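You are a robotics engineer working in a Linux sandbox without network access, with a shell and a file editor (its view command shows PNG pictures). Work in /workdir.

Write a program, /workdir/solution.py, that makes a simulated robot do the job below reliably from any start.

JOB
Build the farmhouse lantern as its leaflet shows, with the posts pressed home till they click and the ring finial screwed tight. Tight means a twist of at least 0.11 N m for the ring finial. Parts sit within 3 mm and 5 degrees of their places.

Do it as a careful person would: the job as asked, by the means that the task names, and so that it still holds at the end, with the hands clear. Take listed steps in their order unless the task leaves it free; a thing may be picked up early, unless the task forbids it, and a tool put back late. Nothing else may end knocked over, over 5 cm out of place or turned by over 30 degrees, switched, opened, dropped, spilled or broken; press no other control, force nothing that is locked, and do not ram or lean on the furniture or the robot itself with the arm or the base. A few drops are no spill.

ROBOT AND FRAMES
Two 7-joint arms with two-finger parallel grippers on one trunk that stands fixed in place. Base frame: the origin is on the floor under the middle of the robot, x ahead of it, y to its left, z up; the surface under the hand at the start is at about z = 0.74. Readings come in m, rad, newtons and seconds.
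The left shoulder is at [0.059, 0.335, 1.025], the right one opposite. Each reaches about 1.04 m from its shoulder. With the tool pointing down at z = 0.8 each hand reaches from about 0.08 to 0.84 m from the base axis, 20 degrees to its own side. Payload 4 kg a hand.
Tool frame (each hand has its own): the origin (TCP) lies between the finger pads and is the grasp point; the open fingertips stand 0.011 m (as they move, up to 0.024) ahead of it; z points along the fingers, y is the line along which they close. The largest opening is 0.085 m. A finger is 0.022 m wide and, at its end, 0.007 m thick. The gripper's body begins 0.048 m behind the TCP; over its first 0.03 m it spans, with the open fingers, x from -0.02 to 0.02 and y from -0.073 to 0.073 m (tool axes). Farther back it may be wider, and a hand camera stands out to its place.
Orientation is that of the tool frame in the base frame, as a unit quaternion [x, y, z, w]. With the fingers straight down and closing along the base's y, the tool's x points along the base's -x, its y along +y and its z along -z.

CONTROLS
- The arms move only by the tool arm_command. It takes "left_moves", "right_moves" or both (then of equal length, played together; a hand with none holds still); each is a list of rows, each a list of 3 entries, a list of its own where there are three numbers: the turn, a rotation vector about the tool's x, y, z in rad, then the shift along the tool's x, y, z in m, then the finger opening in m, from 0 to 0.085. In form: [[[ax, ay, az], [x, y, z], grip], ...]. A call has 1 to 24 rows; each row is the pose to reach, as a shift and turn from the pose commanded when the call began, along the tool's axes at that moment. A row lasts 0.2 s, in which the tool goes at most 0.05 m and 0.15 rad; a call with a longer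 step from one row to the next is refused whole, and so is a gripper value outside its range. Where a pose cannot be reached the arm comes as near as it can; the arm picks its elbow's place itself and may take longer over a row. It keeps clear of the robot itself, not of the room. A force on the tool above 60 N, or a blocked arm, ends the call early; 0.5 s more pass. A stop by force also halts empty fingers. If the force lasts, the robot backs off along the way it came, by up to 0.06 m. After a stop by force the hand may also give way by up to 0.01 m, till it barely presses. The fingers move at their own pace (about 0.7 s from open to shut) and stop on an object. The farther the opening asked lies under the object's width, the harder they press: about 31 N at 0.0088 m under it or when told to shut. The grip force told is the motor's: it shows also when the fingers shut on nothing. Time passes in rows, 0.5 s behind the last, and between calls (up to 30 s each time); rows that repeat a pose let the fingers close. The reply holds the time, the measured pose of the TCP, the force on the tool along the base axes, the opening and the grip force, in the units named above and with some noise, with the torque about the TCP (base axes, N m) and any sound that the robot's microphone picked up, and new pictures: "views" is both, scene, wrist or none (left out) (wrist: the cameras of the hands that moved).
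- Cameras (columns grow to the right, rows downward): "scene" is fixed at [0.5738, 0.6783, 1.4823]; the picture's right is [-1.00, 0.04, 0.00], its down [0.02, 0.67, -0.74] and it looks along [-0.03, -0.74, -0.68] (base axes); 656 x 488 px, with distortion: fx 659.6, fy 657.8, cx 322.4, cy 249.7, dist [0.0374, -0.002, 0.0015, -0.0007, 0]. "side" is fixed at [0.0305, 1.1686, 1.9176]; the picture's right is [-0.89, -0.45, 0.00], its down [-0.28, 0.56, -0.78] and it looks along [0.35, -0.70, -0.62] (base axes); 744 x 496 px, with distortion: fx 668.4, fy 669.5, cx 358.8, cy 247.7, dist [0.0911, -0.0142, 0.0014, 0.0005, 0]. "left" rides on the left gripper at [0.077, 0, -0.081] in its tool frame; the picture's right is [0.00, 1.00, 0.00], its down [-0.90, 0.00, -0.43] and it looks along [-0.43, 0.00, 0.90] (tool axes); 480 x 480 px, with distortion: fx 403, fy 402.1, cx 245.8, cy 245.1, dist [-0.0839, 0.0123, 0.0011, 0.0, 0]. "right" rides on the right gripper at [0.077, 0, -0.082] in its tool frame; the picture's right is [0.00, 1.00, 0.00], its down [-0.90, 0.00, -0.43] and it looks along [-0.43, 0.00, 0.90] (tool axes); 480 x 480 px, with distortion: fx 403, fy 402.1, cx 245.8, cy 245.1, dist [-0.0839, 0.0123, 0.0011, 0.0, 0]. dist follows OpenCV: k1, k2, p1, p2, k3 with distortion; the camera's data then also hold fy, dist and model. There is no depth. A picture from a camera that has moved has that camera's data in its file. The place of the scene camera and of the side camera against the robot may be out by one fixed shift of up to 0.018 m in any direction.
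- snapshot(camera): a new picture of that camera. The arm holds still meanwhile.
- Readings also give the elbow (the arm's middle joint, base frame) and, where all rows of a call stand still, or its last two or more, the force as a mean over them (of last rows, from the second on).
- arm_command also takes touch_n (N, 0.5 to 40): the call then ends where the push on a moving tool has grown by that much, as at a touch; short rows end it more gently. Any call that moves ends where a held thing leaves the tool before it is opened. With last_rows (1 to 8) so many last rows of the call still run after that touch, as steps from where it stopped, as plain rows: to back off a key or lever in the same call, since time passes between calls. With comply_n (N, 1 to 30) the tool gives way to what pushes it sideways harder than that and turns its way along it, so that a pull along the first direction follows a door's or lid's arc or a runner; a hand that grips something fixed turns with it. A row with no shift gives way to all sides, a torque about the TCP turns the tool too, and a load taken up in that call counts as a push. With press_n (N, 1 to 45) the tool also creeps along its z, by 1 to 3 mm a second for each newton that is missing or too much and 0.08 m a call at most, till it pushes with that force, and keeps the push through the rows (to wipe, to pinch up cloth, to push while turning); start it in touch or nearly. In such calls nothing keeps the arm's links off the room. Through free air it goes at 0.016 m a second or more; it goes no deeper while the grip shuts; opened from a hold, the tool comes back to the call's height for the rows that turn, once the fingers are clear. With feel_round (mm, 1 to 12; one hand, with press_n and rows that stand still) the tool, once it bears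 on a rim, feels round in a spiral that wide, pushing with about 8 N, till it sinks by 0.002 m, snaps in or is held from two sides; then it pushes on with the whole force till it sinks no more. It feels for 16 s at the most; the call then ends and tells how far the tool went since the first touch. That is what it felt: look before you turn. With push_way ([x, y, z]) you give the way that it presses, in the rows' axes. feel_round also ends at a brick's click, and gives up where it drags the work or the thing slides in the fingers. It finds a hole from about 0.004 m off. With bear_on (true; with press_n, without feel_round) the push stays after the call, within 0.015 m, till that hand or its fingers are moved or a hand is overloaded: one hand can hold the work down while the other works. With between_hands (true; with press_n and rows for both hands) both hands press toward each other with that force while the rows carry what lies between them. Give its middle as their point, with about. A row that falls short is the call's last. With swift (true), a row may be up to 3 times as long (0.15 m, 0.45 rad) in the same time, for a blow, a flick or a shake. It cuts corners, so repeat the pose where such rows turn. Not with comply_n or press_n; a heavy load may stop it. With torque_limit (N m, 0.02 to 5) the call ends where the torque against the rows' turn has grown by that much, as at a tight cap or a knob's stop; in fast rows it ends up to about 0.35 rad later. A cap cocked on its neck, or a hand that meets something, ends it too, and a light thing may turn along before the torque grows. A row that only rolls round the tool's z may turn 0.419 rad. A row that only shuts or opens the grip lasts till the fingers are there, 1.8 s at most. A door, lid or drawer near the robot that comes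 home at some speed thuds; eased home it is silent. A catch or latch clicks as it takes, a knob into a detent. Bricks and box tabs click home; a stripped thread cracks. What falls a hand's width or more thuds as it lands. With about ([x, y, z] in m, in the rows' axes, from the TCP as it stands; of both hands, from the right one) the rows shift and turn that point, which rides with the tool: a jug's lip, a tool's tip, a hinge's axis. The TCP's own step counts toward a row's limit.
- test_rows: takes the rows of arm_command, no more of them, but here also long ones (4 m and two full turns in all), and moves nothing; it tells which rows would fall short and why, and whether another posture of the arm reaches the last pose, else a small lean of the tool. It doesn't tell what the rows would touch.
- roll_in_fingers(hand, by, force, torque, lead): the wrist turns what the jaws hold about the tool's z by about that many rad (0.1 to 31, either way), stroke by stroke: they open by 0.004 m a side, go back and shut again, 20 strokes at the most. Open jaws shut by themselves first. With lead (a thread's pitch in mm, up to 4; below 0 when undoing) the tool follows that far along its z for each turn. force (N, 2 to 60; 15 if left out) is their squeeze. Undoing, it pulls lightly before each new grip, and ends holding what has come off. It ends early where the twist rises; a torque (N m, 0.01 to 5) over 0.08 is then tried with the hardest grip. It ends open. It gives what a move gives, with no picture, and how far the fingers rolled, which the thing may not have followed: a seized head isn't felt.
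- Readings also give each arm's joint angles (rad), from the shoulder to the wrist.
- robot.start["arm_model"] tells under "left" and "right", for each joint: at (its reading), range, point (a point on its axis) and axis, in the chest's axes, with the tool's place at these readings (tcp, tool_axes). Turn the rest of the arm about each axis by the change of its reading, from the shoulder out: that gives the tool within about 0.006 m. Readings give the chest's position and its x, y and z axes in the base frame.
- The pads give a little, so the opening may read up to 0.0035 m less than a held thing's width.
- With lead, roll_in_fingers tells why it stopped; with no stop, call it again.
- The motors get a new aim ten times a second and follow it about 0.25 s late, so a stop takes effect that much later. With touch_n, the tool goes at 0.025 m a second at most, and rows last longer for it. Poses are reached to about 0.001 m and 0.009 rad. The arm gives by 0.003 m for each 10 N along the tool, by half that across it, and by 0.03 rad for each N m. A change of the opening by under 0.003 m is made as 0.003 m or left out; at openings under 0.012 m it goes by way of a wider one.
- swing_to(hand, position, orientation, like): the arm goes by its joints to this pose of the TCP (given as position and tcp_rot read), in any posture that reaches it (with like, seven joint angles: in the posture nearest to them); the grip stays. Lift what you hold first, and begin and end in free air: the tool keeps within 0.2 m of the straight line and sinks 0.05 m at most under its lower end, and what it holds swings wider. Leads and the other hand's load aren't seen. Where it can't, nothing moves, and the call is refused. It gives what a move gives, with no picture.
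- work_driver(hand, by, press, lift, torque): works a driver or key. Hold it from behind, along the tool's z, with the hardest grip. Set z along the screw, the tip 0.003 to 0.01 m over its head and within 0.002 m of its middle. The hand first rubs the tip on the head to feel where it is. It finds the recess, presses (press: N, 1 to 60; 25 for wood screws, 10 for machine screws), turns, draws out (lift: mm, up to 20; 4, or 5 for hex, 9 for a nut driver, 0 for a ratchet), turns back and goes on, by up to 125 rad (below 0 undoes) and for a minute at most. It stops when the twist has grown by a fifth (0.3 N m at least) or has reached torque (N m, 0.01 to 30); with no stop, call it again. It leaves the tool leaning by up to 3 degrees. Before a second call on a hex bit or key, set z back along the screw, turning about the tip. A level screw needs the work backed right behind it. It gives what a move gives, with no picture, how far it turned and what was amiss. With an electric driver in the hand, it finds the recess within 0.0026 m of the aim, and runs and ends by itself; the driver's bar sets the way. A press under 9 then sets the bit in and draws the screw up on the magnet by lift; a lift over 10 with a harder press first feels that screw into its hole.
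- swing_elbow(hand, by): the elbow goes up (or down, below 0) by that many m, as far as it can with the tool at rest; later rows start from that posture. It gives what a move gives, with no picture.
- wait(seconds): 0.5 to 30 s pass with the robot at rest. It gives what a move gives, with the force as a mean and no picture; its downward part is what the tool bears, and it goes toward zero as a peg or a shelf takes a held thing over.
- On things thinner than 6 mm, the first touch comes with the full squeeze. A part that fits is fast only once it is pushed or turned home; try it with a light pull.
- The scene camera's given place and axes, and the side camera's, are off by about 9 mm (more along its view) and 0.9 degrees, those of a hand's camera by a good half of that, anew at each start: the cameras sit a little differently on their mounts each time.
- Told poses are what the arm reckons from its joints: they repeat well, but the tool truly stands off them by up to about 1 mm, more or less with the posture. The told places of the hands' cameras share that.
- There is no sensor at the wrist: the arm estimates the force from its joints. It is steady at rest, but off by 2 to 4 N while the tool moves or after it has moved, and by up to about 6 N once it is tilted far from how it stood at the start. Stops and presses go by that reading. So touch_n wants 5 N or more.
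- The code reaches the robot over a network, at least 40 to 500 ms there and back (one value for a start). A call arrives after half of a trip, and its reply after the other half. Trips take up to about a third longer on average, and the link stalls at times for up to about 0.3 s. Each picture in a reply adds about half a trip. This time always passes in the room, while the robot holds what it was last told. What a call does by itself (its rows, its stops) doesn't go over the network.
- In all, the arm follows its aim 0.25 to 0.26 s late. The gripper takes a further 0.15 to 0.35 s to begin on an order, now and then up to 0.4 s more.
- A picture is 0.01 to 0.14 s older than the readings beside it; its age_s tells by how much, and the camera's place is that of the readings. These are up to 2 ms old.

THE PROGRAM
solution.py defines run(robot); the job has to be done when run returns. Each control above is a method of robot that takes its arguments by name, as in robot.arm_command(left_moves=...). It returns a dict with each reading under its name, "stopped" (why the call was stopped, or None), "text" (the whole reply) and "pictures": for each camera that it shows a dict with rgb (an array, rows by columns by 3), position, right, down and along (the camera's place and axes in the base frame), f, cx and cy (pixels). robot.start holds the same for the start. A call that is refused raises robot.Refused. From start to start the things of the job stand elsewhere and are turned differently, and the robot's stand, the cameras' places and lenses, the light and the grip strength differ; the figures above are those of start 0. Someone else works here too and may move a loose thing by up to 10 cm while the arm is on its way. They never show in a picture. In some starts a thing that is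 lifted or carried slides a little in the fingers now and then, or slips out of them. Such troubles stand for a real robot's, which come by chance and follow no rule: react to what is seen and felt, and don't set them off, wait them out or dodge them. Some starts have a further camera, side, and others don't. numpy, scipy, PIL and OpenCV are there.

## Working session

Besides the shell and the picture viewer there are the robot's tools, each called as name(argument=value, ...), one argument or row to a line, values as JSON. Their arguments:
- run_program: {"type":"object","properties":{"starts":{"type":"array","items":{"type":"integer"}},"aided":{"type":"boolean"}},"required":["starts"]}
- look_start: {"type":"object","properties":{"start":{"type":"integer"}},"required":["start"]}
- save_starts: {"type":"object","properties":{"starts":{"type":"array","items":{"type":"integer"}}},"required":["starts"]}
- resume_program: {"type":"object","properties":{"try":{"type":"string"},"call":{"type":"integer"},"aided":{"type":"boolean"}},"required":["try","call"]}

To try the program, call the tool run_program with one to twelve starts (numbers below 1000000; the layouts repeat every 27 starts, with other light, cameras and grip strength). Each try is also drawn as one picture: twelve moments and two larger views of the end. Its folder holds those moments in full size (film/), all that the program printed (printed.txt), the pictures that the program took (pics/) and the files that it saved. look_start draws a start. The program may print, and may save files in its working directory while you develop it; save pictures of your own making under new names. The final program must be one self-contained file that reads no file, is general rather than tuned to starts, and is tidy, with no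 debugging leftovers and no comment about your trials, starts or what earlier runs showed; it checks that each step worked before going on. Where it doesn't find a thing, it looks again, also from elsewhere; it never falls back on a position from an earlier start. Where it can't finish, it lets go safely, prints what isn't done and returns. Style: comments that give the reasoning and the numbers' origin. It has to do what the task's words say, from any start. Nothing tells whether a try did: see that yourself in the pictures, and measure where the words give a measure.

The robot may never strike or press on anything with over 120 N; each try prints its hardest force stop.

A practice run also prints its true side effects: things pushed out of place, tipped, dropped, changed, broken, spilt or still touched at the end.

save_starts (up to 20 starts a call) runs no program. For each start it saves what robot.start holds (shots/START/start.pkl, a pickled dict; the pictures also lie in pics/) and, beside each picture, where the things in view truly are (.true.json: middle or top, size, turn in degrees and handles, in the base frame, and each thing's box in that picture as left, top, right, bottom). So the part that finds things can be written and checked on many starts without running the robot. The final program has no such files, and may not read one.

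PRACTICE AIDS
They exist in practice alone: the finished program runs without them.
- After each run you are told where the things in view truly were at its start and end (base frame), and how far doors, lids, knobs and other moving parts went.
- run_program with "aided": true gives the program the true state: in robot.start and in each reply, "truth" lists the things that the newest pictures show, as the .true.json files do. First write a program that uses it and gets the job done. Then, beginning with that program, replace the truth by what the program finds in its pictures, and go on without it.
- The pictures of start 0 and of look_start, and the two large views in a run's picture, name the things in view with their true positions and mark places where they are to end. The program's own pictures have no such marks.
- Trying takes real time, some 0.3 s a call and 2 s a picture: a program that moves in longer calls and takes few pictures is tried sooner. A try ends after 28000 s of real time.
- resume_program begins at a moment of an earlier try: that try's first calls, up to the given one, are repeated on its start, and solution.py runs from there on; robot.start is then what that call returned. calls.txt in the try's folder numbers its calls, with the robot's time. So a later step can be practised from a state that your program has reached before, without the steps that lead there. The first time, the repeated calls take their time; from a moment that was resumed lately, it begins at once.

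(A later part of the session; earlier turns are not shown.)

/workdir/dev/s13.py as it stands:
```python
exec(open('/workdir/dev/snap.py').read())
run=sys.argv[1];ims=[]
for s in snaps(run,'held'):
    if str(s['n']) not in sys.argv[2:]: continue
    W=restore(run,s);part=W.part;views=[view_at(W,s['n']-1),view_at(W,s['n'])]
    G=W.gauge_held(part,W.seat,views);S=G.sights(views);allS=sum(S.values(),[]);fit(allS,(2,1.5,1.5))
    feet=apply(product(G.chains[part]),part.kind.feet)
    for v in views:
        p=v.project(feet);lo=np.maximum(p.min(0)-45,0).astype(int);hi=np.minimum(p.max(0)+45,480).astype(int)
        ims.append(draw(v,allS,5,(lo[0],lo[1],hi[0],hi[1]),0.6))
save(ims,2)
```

View /workdir/tmp/a.png

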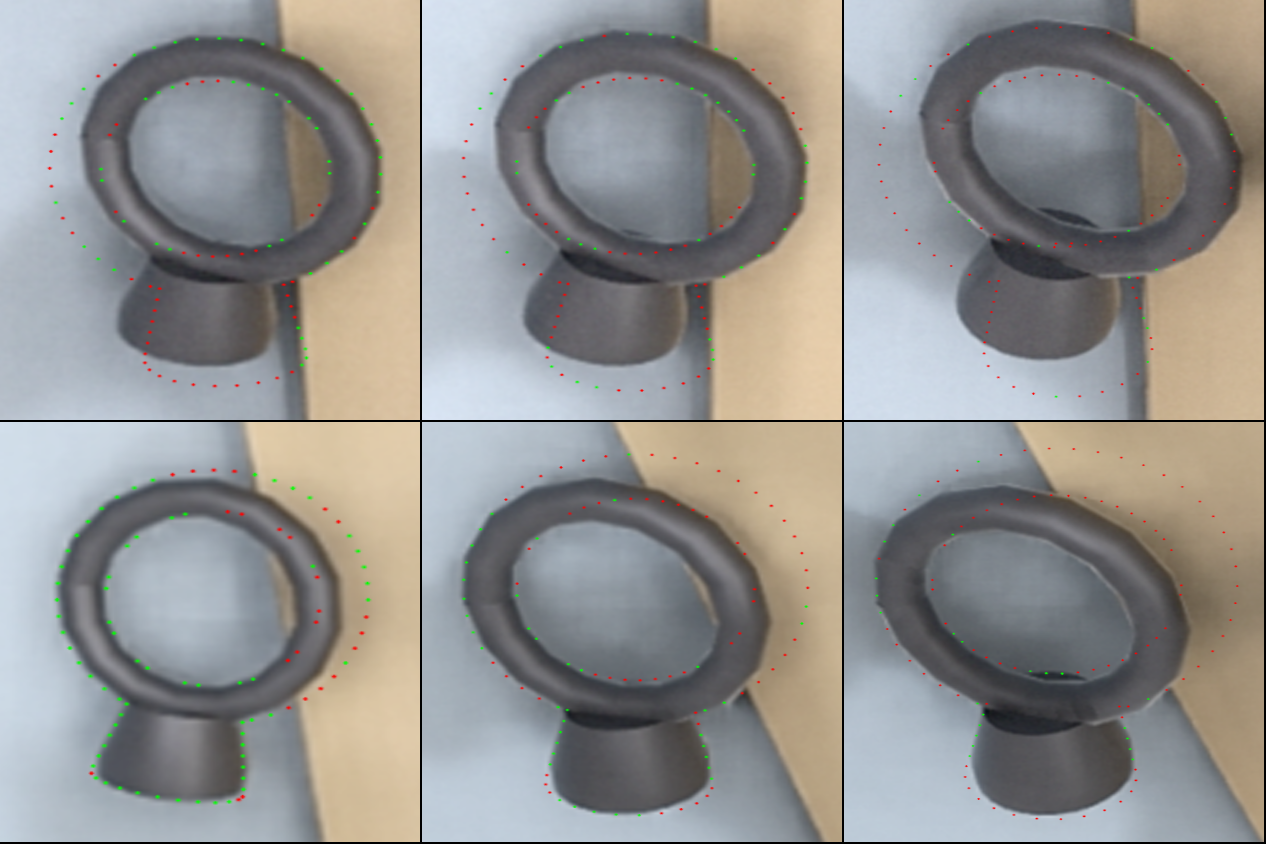

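```bash
cd /workdir; dev/lg 025_start148 495 555 190 | grep -v "refine"; echo; dev/lg 025_start141 120 200 180 | grep -v refine
```

```text
[499 990s] take width 41.6 in hand [-0.    0.12 -0.   -0.18  0.    0.07]
[513 1010s] swing_to right False posture off [-0.72  0.49 -1.19 -0.03 -0.01  0.76  0.83] pose [ 0.29 -0.09 -0.21  0.23  0.02 -0.25]
[515 1010s] gauge_held ring finial agree 0.61 lantern 0.87 slid [-0.28  0.32  0.03 -1.79 -0.12 -0.96] base [-0.04  0.79  0.31 -0.87] 2.4s
[515 1010s] align feet [-0.87 -1.15 39.12] turn [ 0.36 -0.14  0.  ] 
[521 1018s] gauge_held ring finial agree 0.64 lantern 0.86 slid [-0.42  0.51  0.13 -0.06 -0.14 -0.16] base [0.01 0.41 0.17 0.49] 2.4s
[521 1018s] align feet [-0.37 -0.5   5.18] turn [ 0.27  0.23 -0.  ] 
[524 1025s] sink feet [0.23 0.73 0.86] turn [ 0.83 -0.1   0.  ]
[526 1029s] arm_command right  ['heard: thud'] F [0.4, -0.8, 1.2]
[528 1029s] gauge_free ring finial False agree 0.06 lantern 0.89 base [-0.02 -0.68 -0.42  0.17] error [ 0.83 -0.1   0.   -0.35  0.68  0.86] to go 6.76 yaw -45 
[528 1029s] ring finial: the ring finial isn't at its seat
[540 1074s] follow_lantern True  0.4s
[540 1074s] gauge_free ring finial False agree 0.09 lantern 0.87 base [ 0.01  0.05 -0.08  0.  ] error [0. 0. 0. 0. 0. 0.] to go 5.90 yaw -180 
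[542 1092s] seek ring finial 0 0.1s 
[542 1092s] seek ring finial 0 0.1s 
[548 1102s] seek ring finial 1 1.5s 
[554 1118s] ring finial: the ring finial can't be put on a bare spot

[121 269s] take width 19.9 in hand [0.   0.09 0.   0.48 0.   0.28]
[124 272s] gauge_held post agree 0.59 lantern 0.98 slid [ 1.31  1.44 -0.08 -1.05 -1.22  1.01] base [ 0.12 -0.76  2.62  0.55] 1.2s
[124 272s] align feet [ 3.86  0.58 37.7 ] turn [-1.03  1.54  0.2 ] 
[130 280s] gauge_held post agree 0.86 lantern 0.98 slid [-1.87 -1.65 -1.07  1.91 -2.89 -2.6 ] base [ 0.04 -0.06  0.55  0.53] 1.2s
[130 280s] align feet [-2.08 -1.35 17.19] turn [ 1.65 -1.76  0.73] 
[134 289s] arm_command left stopped in row 7 (left hand)F [-1.8, -0.7, 0.0]
[134 289s] sink feet [ 0.38 -0.4   1.25] turn [ 0.14  0.1  -0.1 ]
[138 294s] gauge_free post True agree 0.59 lantern 0.97 base [-0.1   0.1  -0.48 -0.59] error [-0.01 -0.85 -2.94  3.4  -1.33 -1.87] 
[138 294s] post 1: the post doesn't sit right
[145 318s] follow_lantern True  0.1s
[146 323s] approach left take lean 6 cam -3 at [0.66 0.04 0.89] | leave lean 7 cam 0 at [0.66 0.04 0.89]
[146 323s] viewpoint right lean 55 cam 40 at [ 0.54 -0.06  0.97] 0.5s
[155 341s] take width 19.9 in hand [0.   0.27 0.   0.15 0.   0.47]
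[158 342s] gauge_held post agree 0.63 lantern 0.98 slid [ 0.33  0.73 -0.55 -0.69 -2.31 -0.42] base [ 0.15 -0.96  3.23  0.98] 1.0s
[158 342s] align feet [ 2.42  0.02 38.85] turn [-0.25  1.    0.39] 
[164 350s] gauge_held post agree 0.89 lantern 0.98 slid [-0.9  -0.73 -1.35  0.86 -1.77 -0.98] base [ 0.01 -0.28  0.19 -0.34] 1.3s
[164 350s] align feet [-0.97 -0.9  16.02] turn [ 1.19 -0.79  1.25] 
[168 359s] arm_command left stopped in row 7 (left hand)F [-1.8, 0.3, 2.0]
[168 359s] sink feet [-0.27 -0.44  2.26] turn [ 0.07 -0.31 -0.3 ]
[172 364s] gauge_free post True agree 0.58 lantern 0.97 base [-0.03  0.33 -0.42  0.6 ] error [ 0.14 -0.97 -2.53  3.61 -1.14 -2.21] 
[172 364s] post 1: the post doesn't sit right
[179 388s] follow_lantern True  0.1s
[179 388s] gauge_free post True agree 0.89 lantern 0.98 base [-0.01  0.41  0.17  0.28] error [-0.06 -0.05 -1.56  0.45 -0.07  0.82] 
[182 394s] seek post 2 3.7s ; 
[182 394s] seek post 0 1.2s 
[188 410s] seek post 1 4.0s 
[188 410s] done: post 1
[192 426s] reach_in left lean 3 cam -30 at [0.67 0.04 0.93]
[193 430s] arm_command left stopped in row 10 (left hand)F [-0.7, 1.3, -0.1]
[194 432s] arm_command left  ['heard: snap'] F [-3.9, 3.3, 25.3]
[194 432s] press 26 at [672.1  33.7 927.7] F [-3.9  3.3 25.3] M [-0.18  0.11  0.2 ]
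[195 434s] done: pressing post 1 home
[198 440s] approach left take lean 14 cam -0 at [0.72 0.18 0.88] | leave lean 14 cam 0 at [ 0.66 -0.07  0.89]
[198 440s] viewpoint right lean 55 cam 40 at [ 0.54 -0.16  0.97] 0.5s
```

```bash
cd /workdir; python3 dev/rl.py 025_start148 522 526 | cut -c1-230; for s in 137 140 141 149; do grep -B3 -A3 "sink feet" runs/025_start$s/log.txt | tail -7 | sed 's/     //' | cut -c1-175 | head -5; done; OMP_NUM_THREADS=1 python3 dev/s13.py 025_start148 521
```

```text
522 arm_c r 1 [-1.5 -0.3  0.4] [ 0.2 -0.5 -0.2]  1021.5 [0.6487, -0.0768, 1.0238] [0.562, 0.345, 0.722, -0.208] F [1.2, -2.2, 2.5] M [-0.62, 0.19, 0.34] 0.0405 
523 arm_c r 5 [-4.8 -1.3 -0.7] [0. 0. 0.] {'touch_n': 6} 1023.3 [0.6482, -0.077, 1.0212] [0.56, 0.346, 0.724, -0.207] F [-1.0, -2.5, 8.3] M [-0.7, 0.33, 0.12] 0.0405 
524 arm_c r 3 [-5.1 -1.1 -0.7] [-0.  -0.1  0.3] {'touch_n': 6} 1024.6 [0.6483, -0.0768, 1.0205] [0.556, 0.343, 0.727, -0.21] F [-0.7, -2.7, 13.3] M [-0.38, 0.05, 0.25] 0.04 
525 arm_c r 1 [0. 0. 0.] [0. 0. 0.]  1026.5 [0.6484, -0.0769, 1.0206] [0.556, 0.342, 0.728, -0.21] F [0.6, -2.2, 2.5] M [-0.49, 0.16, 0.23] 0.0631 
526 arm_c r 8 [76.3 21.4 11.7] [-0.1  0.1  0. ]  1028.9 [0.6506, -0.0773, 1.0936] [0.561, 0.343, 0.723, -0.21] F [0.4, -0.8, 1.2] M [-0.44, 0.08, -0.13] 0.0631 
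[495 904s] align feet [-0.58 -0.63 33.23] turn [ 0.21  0.72 -0.  ] 
[501 911s] gauge_held ring finial agree 0.80 lantern 0.91 slid [-0.19 -0.19  0.2   0.02 -0.04  0.07] base [0.03 0.2  0.25 0.28] 3.1s
[501 911s] align feet [-0.36 -0.22  5.79] turn [-0.05  0.17 -0.  ] 
[504 918s] sink feet [0.03 0.74 0.  ] turn [0.44 0.06 0.  ]
[508 922s] gauge_free ring finial True agree 0.91 lantern 0.90 base [ 0.03  0.6   1.03 -0.46] error [-0.19  0.09  0.    0.23 -0.01  0.15] to go 6.05 yaw -46 
[566 1141s] align feet [ 0.04 -0.31 31.9 ] turn [ 0.13  0.29 -0.  ] 
[572 1148s] gauge_held ring finial agree 0.86 lantern 0.91 slid [ 0.09  0.06  0.18 -0.11  0.1   0.1 ] base [ 0.02  0.04  0.34 -0.05] 2.8s
[572 1148s] align feet [-0.31 -0.16  4.85] turn [-0.12  0.06 -0.  ] 
[575 1154s] sink feet [ 0.27  0.27 -0.  ] turn [ 0.42 -0.45 -0.  ]
[579 1158s] gauge_free ring finial True agree 0.86 lantern 0.90 base [ 0.08 -0.25  0.28 -0.01] error [-0.24 -0.15  0.    0.48  0.19  0.16] to go 6.06 yaw -46 
[568 1236s] align feet [ 0.84  2.93 31.89] turn [-0.39 -0.66  0.  ] 
[574 1253s] gauge_held ring finial agree 0.77 lantern 0.79 slid [ 0.28  0.41 -0.19 -0.02  0.07 -0.15] base [-0.03  0.89 -0.11 -0.18] 2.5s
[574 1253s] align feet [-0.71 -0.    5.99] turn [ 0.5 -0.3 -0. ] 
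[577 1262s] sink feet [ 0.39  0.73 -0.  ] turn [ 0.29 -0.17 -0.  ]
[581 1266s] gauge_free ring finial True agree 0.86 lantern 0.80 base [ 0.06  0.5   0.97 -0.44] error [-0.64 -1.34  0.    0.67  0.5   0.04] to go 5.94 yaw -30 
[501 1063s] align feet [ 0.59 -1.91 32.71] turn [ 0.46 -0.3  -0.  ] 
[507 1072s] gauge_held ring finial agree 0.81 lantern 0.86 slid [-0.04  0.26  0.05  0.02 -0.02 -0.16] base [-0.02  0.03 -0.51  0.12] 3.0s
[507 1072s] align feet [-0.51  0.38  5.49] turn [0.06 0.53 0.  ] 
[510 1081s] sink feet [-0.15  0.03  0.18] turn [ 0.33 -0.1  -0.  ]
[514 1084s] gauge_free ring finial True agree 0.84 lantern 0.87 base [ 0.02  0.47  0.95 -0.24] error [ 0.32  0.01 -0.    0.15  0.04  0.03] to go 5.93 yaw -45 
```

View /workdir/tmp/a.png

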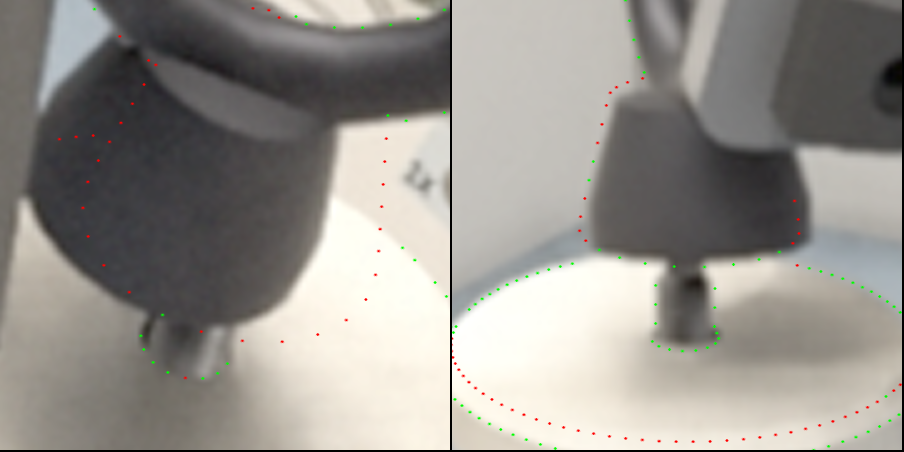

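```bash
cd /workdir && wc -l src/*.py && cat build.sh && ls runs | tail -5 && ls dev
```

```text
   292 src/a_geom.py
   243 src/b_view.py
   224 src/c_parts.py
   322 src/d_arm.py
   116 src/e_find.py
   260 src/f_scene.py
   259 src/g_plan.py
   155 src/h_align.py
   415 src/i_work.py
   335 src/j_job.py
  2621 total
#!/bin/bash
# build.sh [dev [extra files]]: joins the modules into solution.py
cd /workdir
cat src/[a-z]_*.py > tmp/new.py
if [ "$1" = dev ]; then shift; cat dev/wrap.py "$@" >> tmp/new.py; fi
python3 -m py_compile tmp/new.py && cp tmp/new.py solution.py && wc -l solution.py
025_start139
025_start140
025_start141
025_start148
025_start149
c1.py
collect.py
d1.py
explib.py
h.py
lay.py
layouts.pkl
lg
m2.py
m3.py
m4.py
mock.py
mont.py
p1.py
pp.py
ref.py
replay.py
res.py
rl.py
s1.py
s10.py
s11.py
s12.py
s13.py
s14.py
s15.py
s16.py
s17.py
s2.py
s3.py
s4.py
s5.py
s6.py
s7.py
s8.py
s9.py
show.py
show1.py
snap.py
snapcode.py
t1.py
t2.py
t3.py
t4.py
t5.py
t6.py
t7.py
t8.py
t9.py
w1.py
wrap.py
x1.py
x2.py
```

```bash
cd /workdir && cat src/i_work.py
```

```text
# ------------------------------------------------------------------------------------------
# Getting about, looking round, taking and leaving parts
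# ------------------------------------------------------------------------------------------

TOUCH = 6   # N; the force estimate wanders by up to 4 N in a move


class Worker:
    """Both hands and what they know of the table."""

    def __init__(self, robot):
        self.line = Robot(robot)
        self.hands = self.left, self.right = self.line.hands
        self.scene = Scene(table_height=0.74)
        self.first_views = [hand.view(hand.lens) for hand in self.hands]

    # -- moving --

    def space(self, hand, others=None, opening=None):
        """The room of a hand. others stands for the other arm, if that is not to be taken as it is."""
        load = hand.load and Body(hand.load.kind.shape.solids, hand.load.local)
        bodies = self.scene.obstacles(hand.load) + (hand.other.bodies(20 * MM) if others is None else others)
        return Space(hand, Room(bodies), hand.opening if opening is None else opening, load)

    def get_clear(self, hand):
        """Draw a hand out of a tight place: straight up with a load, else as best it goes."""
        space = self.space(hand, hand.other.bodies())
        if space.gap(hand.T, hand.joints) > CLEAR - 5 * MM:
            return
        back = -hand.T[:3, 2]
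        pivot = apply(hand.load.T, hand.load.kind.feet.mean(0)) if hand.load else None
        ways = [space.way_out(hand.T, hand.joints, direction, pivot, worst=-np.inf)
                for direction in ([Z] if hand.load else [back, Z, unit(back + Z)])]
        way = max(filter(None, ways), key=lambda way: way.gap, default=None)
        hand.play(way.tools[1:] if way else [raised(hand.T, k * 10 * MM) for k in range(1, 9)])

    def travel(self, hand, tool, joints, make_room=True):
        """Bring a hand to a pose in the clear, parking the other one if that is in the way."""
        for attempt in range(4):
            self.get_clear(hand)
            route = self.space(hand).route(hand.joints, joints)
            if make_room and (route is None or attempt == 2):
                self.park(hand.other)
                route = self.space(hand).route(hand.joints, joints)
            if route is None:
                break
            if len(route) == 1 and np.abs(joints - hand.joints).max() < 0.25:
                hand.glide(tool)
            else:
                all(hand.swing_to(T, via) for T, via in zip([*hand.forward(route)[1][:-1], tool], route))
            if np.less(apart(hand.T, tool), (8 * MM, 3 * DEG)).all():
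                return
        raise NoWay(f"the {hand.name} hand has no clear way")

    def park(self, hand):
        if not hand.is_parked:
            self.travel(hand, hand.forward(hand.parked)[1][0], hand.parked, make_room=False)

    def reach_in(self, tools, costs, opening, favourite):
        """Lower the empty fingers of the hand that can do it best to one of these poses. Returns that hand."""
        choices = [(cost + (hand is not favourite), tool, joints, hand) for hand in self.hands
                   for cost, tool, joints in self.reachable(hand, tools, costs)]
        for _, tool, joints, hand in sorted(choices, key=lambda choice: choice[0]):
            way = self.space(hand, [], opening).way_out(tool, joints, Z, worst=0.5 * MM)
            if way:
                self.get_clear(hand)
                hand.grip(opening)
                if self.space(hand, opening=opening).way_out(tool, joints, Z, worst=way.gap - 0.1 * MM) is None:
                    self.park(hand.other)
                self.travel(hand, way.tools[-1], way.joints)
                if hand.glide(tool, step=4 * MM, touch_n=TOUCH):
                    raise Mishap("the fingers met something on their way down")
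                return hand
        raise Mishap("no hand reaches there")

    @staticmethod
    def reachable(hand, tools, costs):
        """Those of the poses that a hand reaches, with their joint angles and whole cost, cheapest first."""
        joints, strains = hand.postures(np.array(tools)[:, None])
        costs = strains + costs + 0.15 * np.abs(joints[:, 0] - hand.joints).max(1)
        return [(costs[k], tools[k], joints[k, 0]) for k in np.argsort(costs) if np.isfinite(costs[k])]

    # -- looking round --

    def see(self, target, distance=0.45, yaw=0, lean=25, hand=None):
        """A view of a point from about this side, by default with the free hand on its side; [] if there is none."""
        hand = hand or (self.left if target[1] > self.scene.board[1, 3] + 0.05 else self.right)
        hand = hand.other if hand.load else hand
        changes = np.array([(d, y, n) for d in (0, 1, 2) for y in (-2, -1, 0, 1, 2) for n in (-1, 0, 1, 2)])
        tools = [hand.aimed(target, distance + 0.05 * d, (yaw + 20 * y) * DEG, (lean + 10 * n) * DEG) for d, y, n in changes]
        space = self.space(hand, others=[], opening=WIDE_OPEN)
        clear = (choice for choice in self.reachable(hand, tools, (changes ** 2).sum(1)) if space.gap(*choice[1:]) >= CLEAR)
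        for _, tool, joints in islice(clear, 0, 12, 4):
            if self.post(hand, tool, joints):
                return [hand.look()]
        return []

    def post(self, hand, tool, joints, make_room=True):
        """Bring a free hand to a place from which it is to look. False if it can't get there."""
        self.get_clear(hand)
        hand.grip(WIDE_OPEN)
        try:
            self.travel(hand, tool, joints, make_room)
        except NoWay:
            return False
        return True

    def sweeps(self, near=None):
        """Views of the table, a few at a time, each lot from other sides than the last. The cameras
        take in 0.5 m from a height of 0.45 m."""
        if near is not None:
            yield self.see(np.array([*near[:2], self.scene.board[2, 3]]), 0.4)
        for x, yaw, lean in ((0, 0, 25), (-0.12, 40, 35), (0.08, -40, 45)):
            yield sum((self.see(apply(self.scene.board, (x, y, 0)), 0.45, yaw, lean) for y in (-0.32, -0.05, 0.25)), [])

    def survey(self):
        """Find the base, calibrate the cameras on it, and find the other parts."""
        scene = self.scene
        views = list(self.first_views)
        scene.parts, scene.base = [], None
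        for wide in self.sweeps():
            if found := scene.seek(BASE, wide, scene.LIKELY):
                break
        else:
            raise Mishap("the base is not to be seen")
        scene.base = Part(BASE, found[0])
        scene.parts.append(scene.base)
        for hand in self.hands[::-1]:
            for yaw, lean in ((-70, 55), (20, 10)):
                views += self.see(scene.base.T[:3, 3], 0.33, hand.side * yaw, lean, hand)
        if scene.calibrate(wide + views) < 0.5:
            raise Mishap("the views of the base disagree")
        scene.find_board(wide + views)
        scene.take_stock(wide)
        self.search()
        scene.stands = [Body(STANDS[p.kind], p.T) for p in scene.loose() if p.kind in STANDS and tilt_of(p.T) < 5 * DEG]

    def search(self, near=None):
        """Look for the missing parts, from more and more sides. Meanwhile the hands keep high."""
        scene, views, sweeps = self.scene, [], self.sweeps(near)
        while scene.missing() and (lot := next(sweeps, None)) is not None:
            views += lot
            for part in scene.loose():
                if any(scene.gone(part, view) for view in lot):
                    scene.parts.remove(part)
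            scene.take_stock(views, fallen=True)
        scene.take_stock(views, [scene.POSSIBLE], fallen=True)
        scene.wary = False

    def find_lantern(self):
        """Look at the lantern from two sides and follow it, if it has been moved. Returns the views."""
        scene = self.scene
        target = scene.base.T[:3, 3] + 0.05 * Z
        views = self.see(target, 0.4, -50, 50) + self.see(target, 0.4, 50, 50)
        if not (scene.follow_lantern(views) or scene.follow_lantern(views + self.see(target, 0.55, 0, 15))):
            raise Mishap("the lantern is not to be seen")
        return views

    def strike(self, part):
        """Strike a part from the scene, to be looked for again."""
        self.scene.last_seen = part.middle
        self.scene.parts.remove(part)
        if part.host in self.hands:
            part.host.load = None

    def lose(self, part, why):
        """Give up a try at a part. Unless it is held, where it lies is now in doubt."""
        if part.host not in self.hands:
            self.strike(part)
        raise Mishap(why)

    def check_on(self, part, view):
        """Bring a loose part's pose up to date, and make sure that the others in view lie as they did."""
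        scene = self.scene
        T, edges = scene.refine(part.kind, part.T, [view], [part], spread=2.5 * MM)
        if edges < 0.3 or edges < 0.55 and verdict(scene.scans([view], part.kind, part), part.kind.shape, T)[0] < 0.5:
            self.lose(part, f"the {part.kind.name} is no longer where it was")
        part.local = T
        for other in scene.loose():
            if other is not part and scene.gone(other, view):
                self.lose(other, f"the {other.kind.name} is no longer where it was")

    # -- taking --

    def approach(self, plan):
        self.get_clear(plan.hand)
        plan.hand.grip(plan.take.opening)
        self.travel(plan.hand, plan.take.back.tools[-1], plan.take.back.joints, make_room=plan.part.host not in self.hands)

    def close_on(self, plan, look):
        """Close in on a part and shut the fingers, looking again on the way, since someone may move it."""
        hand, part, grasp = plan.hand, plan.part, plan.grasp

        def square():
            return part.kind.nearest(part.T, plan.take.T) @ grasp.T

        def miss(why):
            hand.shunned.append(hand.joints)
            hand.grip(plan.take.opening)
            self.lose(part, f"the fingers {why} the {part.kind.name}")

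        for back in (42 * MM, 0, 0):
            look()
            tool = hand.eased(backed(square(), back), part.T[:3, 3], part.kind.cant)
            if apart(hand.T, tool)[0] > 1 * MM and hand.glide(tool, step=5 * MM, touch_n=TOUCH + 2):
                break
        # Round a flat part the fingertips come within 1 mm of the board, and may touch it.
        if back or apart(hand.T, tool)[0] > 2.2 * MM:
            miss("met something on the way to")
        hand.grip(0.0)
        if not grasp.width - 3.5 * MM < hand.opening < grasp.width + 3 * MM:
            miss("didn't shut on")
        # The pads have centred and squared the part; along them it stays where it was.
        off = to_six(inv(hand.T) @ square())
        part.host, part.local, part.width = hand, from_six(off * [0, 1, 0, 1, 0, 1]) @ inv(grasp.T), hand.opening
        hand.load = part

    def take(self, plan):
        self.close_on(plan, lambda: self.check_on(plan.part, plan.hand.look()))
        self.get_clear(plan.hand)

    def hand_over(self, first, second, seat):
        """Lift a part with one hand and pass it to the other."""
        giver, part = first.hand, first.part

        def look():
            part.local = self.gauge_held(part, seat, [giver.look(), giver.other.look()]).grip

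        self.approach(first)
        self.take(first)
        self.park(second.hand)
        self.travel(giver, first.leave.up.tools[-1], first.leave.up.joints)
        self.approach(second)
        self.close_on(second, look)
        giver.load = None
        giver.grip(first.leave.opening)
        giver.glide(backed(giver.T, 70 * MM), step=8 * MM)
        self.park(giver)

    def aside_plan(self, part):
        """A plan to put a part on a bare spot of the board, upright if a hand can manage that."""
        scene, kind = self.scene, part.kind
        for side in sorted((-0.22, 0.0, 0.22), key=lambda side: abs(side - part.T[1, 3] + scene.board[1, 3])):
            spots = [spot for view in self.see(apply(scene.board, (-0.03, side, 0))) for spot in scene.bare_spots(view)]
            for poses in kind.on_board:
                goals = [scene.resting(kind, shift(spot) @ T @ shift(-kind.shape.middle)) for spot in spots for T in poses]
                plan = held_plan(scene, part.host, goals, 10 * MM) if part.host else best_plan(scene, self.hands, [part], kind.lifts, goals, 10 * MM)
                if plan:
                    return plan
        raise NoWay(f"the {kind.name} can't be put on a bare spot")

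    def move_aside(self, part):
        """Put a part, held or not, on a bare spot of the board."""
        plan = self.aside_plan(part)
        hand = plan.hand
        if not part.host:
            self.approach(plan)
            self.take(plan)
        self.travel(hand, plan.leave.up.tools[-1], plan.leave.up.joints)
        down = plan.leave.T @ inv(part.local)
        if not hand.glide(raised(down, 4 * MM), step=2.5 * MM, touch_n=TOUCH):
            hand.glide(raised(down, -2 * MM), step=1 * MM, touch_n=TOUCH)
        self.let_go(hand, plan.leave.opening)
        part.local = plan.leave.T
        self.check_on(part, hand.look())

    # -- setting in --

    def viewpoint(self, plan, seat, ways):
        """Where the free hand sees best how the part meets its seat, out of the way of these moves."""
        hand, observer, kind = plan.hand, plan.hand.other, seat.kind
        passing = [body for way in ways for T in way.tools[::6] + way.tools[-1:]
                   for body in hand.limbs(way.joints, T, plan.leave.opening, 20 * MM)]
        passing += [Body(kind.shape.solids, T @ inv(plan.grasp.T)) for T in plan.leave.up.tools[::5]]
        passing += [Body(ROLLING_HAND, plan.leave.up.tools[0], 20 * MM)] * (plan.part.host is self.scene.base)
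        space = self.space(observer, passing, WIDE_OPEN)
        over = raised(plan.leave.T, kind.entry - kind.early + 3 * MM)
        target, held = apply(over, kind.feet.mean(0)), over @ plan.grasp.T
        screens = hand.limbs(plan.leave.up.joints, held, plan.grasp.width)
        own = View(hand.lens, [held, hand.mount], [Body(finger_solids(int(plan.grasp.width / MM)), held)])
        gauge = Gauge(self.scene, seat, plan.part, (held, inv(plan.grasp.T)))
        tools = [observer.aimed(target, distance, yaw * DEG, lean * DEG)
                 for distance in (0.2, 0.27, 0.35) for yaw in range(-120, 121, 20) for lean in (55, 75, 95)]
        best, least = None, np.inf
        for cost, tool, joints in self.reachable(observer, [observer.T] + tools, np.r_[-0.5, np.zeros(len(tools))]):
            if cost < min(least - 2, 6) and space.gap(tool, joints) >= CLEAR:
                side = View(observer.lens, [tool, observer.mount], screens + [Body(finger_solids(85), tool)])
                cost += gauge.doubt([own, side]) / (0.03 * MM) + gauge.doubt([side]) / (0.6 * MM)
                if cost < least:
                    best, least = (tool, joints), cost
        return best

    def watch(self, plan, seat, ways):
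        """Post the free hand beside the seat, or park it if it can't stand anywhere there."""
        observer = plan.hand.other
        for _ in range(3):
            viewpoint = self.viewpoint(plan, seat, ways)
            if viewpoint and (apart(viewpoint[0], observer.T)[0] < 2 * MM or self.post(observer, *viewpoint, make_room=False)):
                return
            if viewpoint:
                observer.shunned.append(viewpoint[1])
        self.park(observer)

    def gauge_held(self, part, seat, views):
        """Measure how a held part sits in the fingers. True fits agree by 0.55 to 1, false ones by
        less. Most parts stay as they were taken, so a fit that has slid must be clearly better."""
        corners = part.kind.shape.corners

        def gauge(grip, reach):
            return Gauge(self.scene, seat, part, (views[0].chain[0], grip)).measure(views, reach)

        def merit(fitted):
            slide = norm(apply(fitted.grip, corners) - apply(part.local, corners)).max()
            return fitted.agreement - 0.4 * (1 - fitted.agreement) * ramp(slide, 1.2 * MM, 2.5 * MM)

        best = max(gauge(part.local, 2.5), gauge(part.local, 7), key=merit)
        if best.agreement < 0.9:
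            slid = max((gauge(grip, 4) for grip in slid_grips(views, part, part.local, 5)), key=merit)
            if merit(slid) > merit(best) + 0.02:
                best = gauge(slid.grip, 3)
        if best.agreement < 0.35:
            raise Mishap(f"the {part.kind.name} isn't in the fingers as it was")
        return best

    def align(self, part, seat):
        """Measure a held part against its seat."""
        views, before = [part.host.look(), part.host.other.look()], self.scene.base.T
        gauge = self.gauge_held(part, seat, views)
        if gauge.lantern < 0.75 and self.scene.follow_lantern(views):
            gauge = self.gauge_held(part, seat, views)
        if gauge.lantern < 0.55 or apart(before, self.scene.base.T)[0] > 15 * MM:
            raise Mishap("the lantern is no longer where it was")
        gauge.adopt()

    def holding(self, part, seat, height):
        """The tool pose that holds a part so high over its seat."""
        goal = raised(seat.home(part.T), height)
        return part.host.eased(goal @ inv(part.local), apply(goal, part.kind.feet.mean(0)), 20 * DEG)

    def height(self, part, seat):
        return seat.error(part.T)[2, 3]

    def lower(self, part, seat, start, end, step, aside=(0, 0, 0)):
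        """Move a held part down along its seat's axis. True if it touched something."""
        heights = np.linspace(start, end, max(int(abs(start - end) / step + 0.9), 1) + 1)[1:]
        return part.host.glide(*[shift(aside) @ self.holding(part, seat, h) for h in heights], touch_n=TOUCH)

    def seated(self, part, seat):
        """Whether a held part is nearer to its seat than to the rim. After a touch the hand gives way by up to 2 mm."""
        kind = part.kind
        return self.height(part, seat) < kind.early + min(0.55 * (kind.entry - kind.early), 4.2 * MM)

    def sink(self, part, seat, aside):
        """Lower a part from just over the rim till it touches: slowly past the rim and onto the seat."""
        kind = part.kind
        stops = np.minimum.accumulate([kind.entry + 2 * MM, kind.entry - 3 * MM, 3 * MM, -4 * MM])
        stops = np.maximum(stops, kind.early) if kind.early else stops
        for start, end, step in zip(stops, stops[1:], (1 * MM, 5 * MM, 1 * MM)):
            if start > end and self.lower(part, seat, start, end, step, aside * (start > kind.entry)):
                return

    def insert(self, part, seat):
        """Each entry meets the rim with its own chance error, so a second one mostly goes in where the
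        first didn't; they spiral outward, since the measure itself may be 1.5 mm off. A touch that comes too early may also be the
        seat, met by a part that has slid in the fingers, so measure before lifting it again."""
        hand, over, clicks = part.host, part.kind.entry + 4 * MM, self.line.clicks
        hand.glide(self.holding(part, seat, self.height(part, seat)), step=5 * MM)
        stops = np.linspace(self.height(part, seat), over, 4)
        any(self.lower(part, seat, start, end, 5 * MM) for start, end in zip(stops, stops[1:]))
        for attempt in range(10):
            self.align(part, seat)
            if not (self.seated(part, seat) or self.line.clicks > clicks):
                if self.height(part, seat) < over - 3 * MM:
                    self.lower(part, seat, self.height(part, seat), over, 5 * MM)
                aside = 0.55 * MM * np.sqrt(attempt) * level(2.4 * attempt + yaw_of(seat.T))
                hand.glide(shift(aside) @ self.holding(part, seat, over - 2 * MM), step=2 * MM)
                self.sink(part, seat, aside)
            if self.seated(part, seat) or self.line.clicks > clicks:
                return
        if not seat.holds(part.T):
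            raise Mishap(f"the {part.kind.name} doesn't go in")

    def let_go(self, hand, opening):
        """Open, and draw back along the fingers."""
        hand.load.pass_to(None)
        hand.load = None
        hand.grip(opening)
        self.get_clear(hand)

    def gauge_free(self, part, seat, views, bar=0.4):
        """Measure a part that stands at or near its seat. False if it isn't there."""
        def measure():
            gauges = []
            for T in seat.guesses(part.T):
                gauges.append(Gauge(self.scene, seat, part, near=T).measure(views, 6))
                # False fits agree by 0.5 at most; the more guesses have failed, the less is asked.
                if max(gauge.agreement for gauge in gauges) > 0.66 - 0.01 * len(gauges):
                    break
            return max(gauges, key=lambda gauge: gauge.agreement)

        best = measure()
        if best.lantern < 0.75 and self.scene.follow_lantern(views):
            best = measure()
        if best.agreement > bar:
            best.adopt()
        return best.agreement > bar

    def count_in(self, part, seat):
        """From now on a part that sits right goes with the base."""
        error = seat.error(part.T)
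        offset = np.clip(error[:3, 3], -part.kind.play, part.kind.play) * [1, 1, 0]
        part.local = inv(self.scene.base.T) @ seat.home(part.T) @ upright(offset, yaw_of(error))
        part.host, part.anchor = self.scene.base, seat.anchor
```

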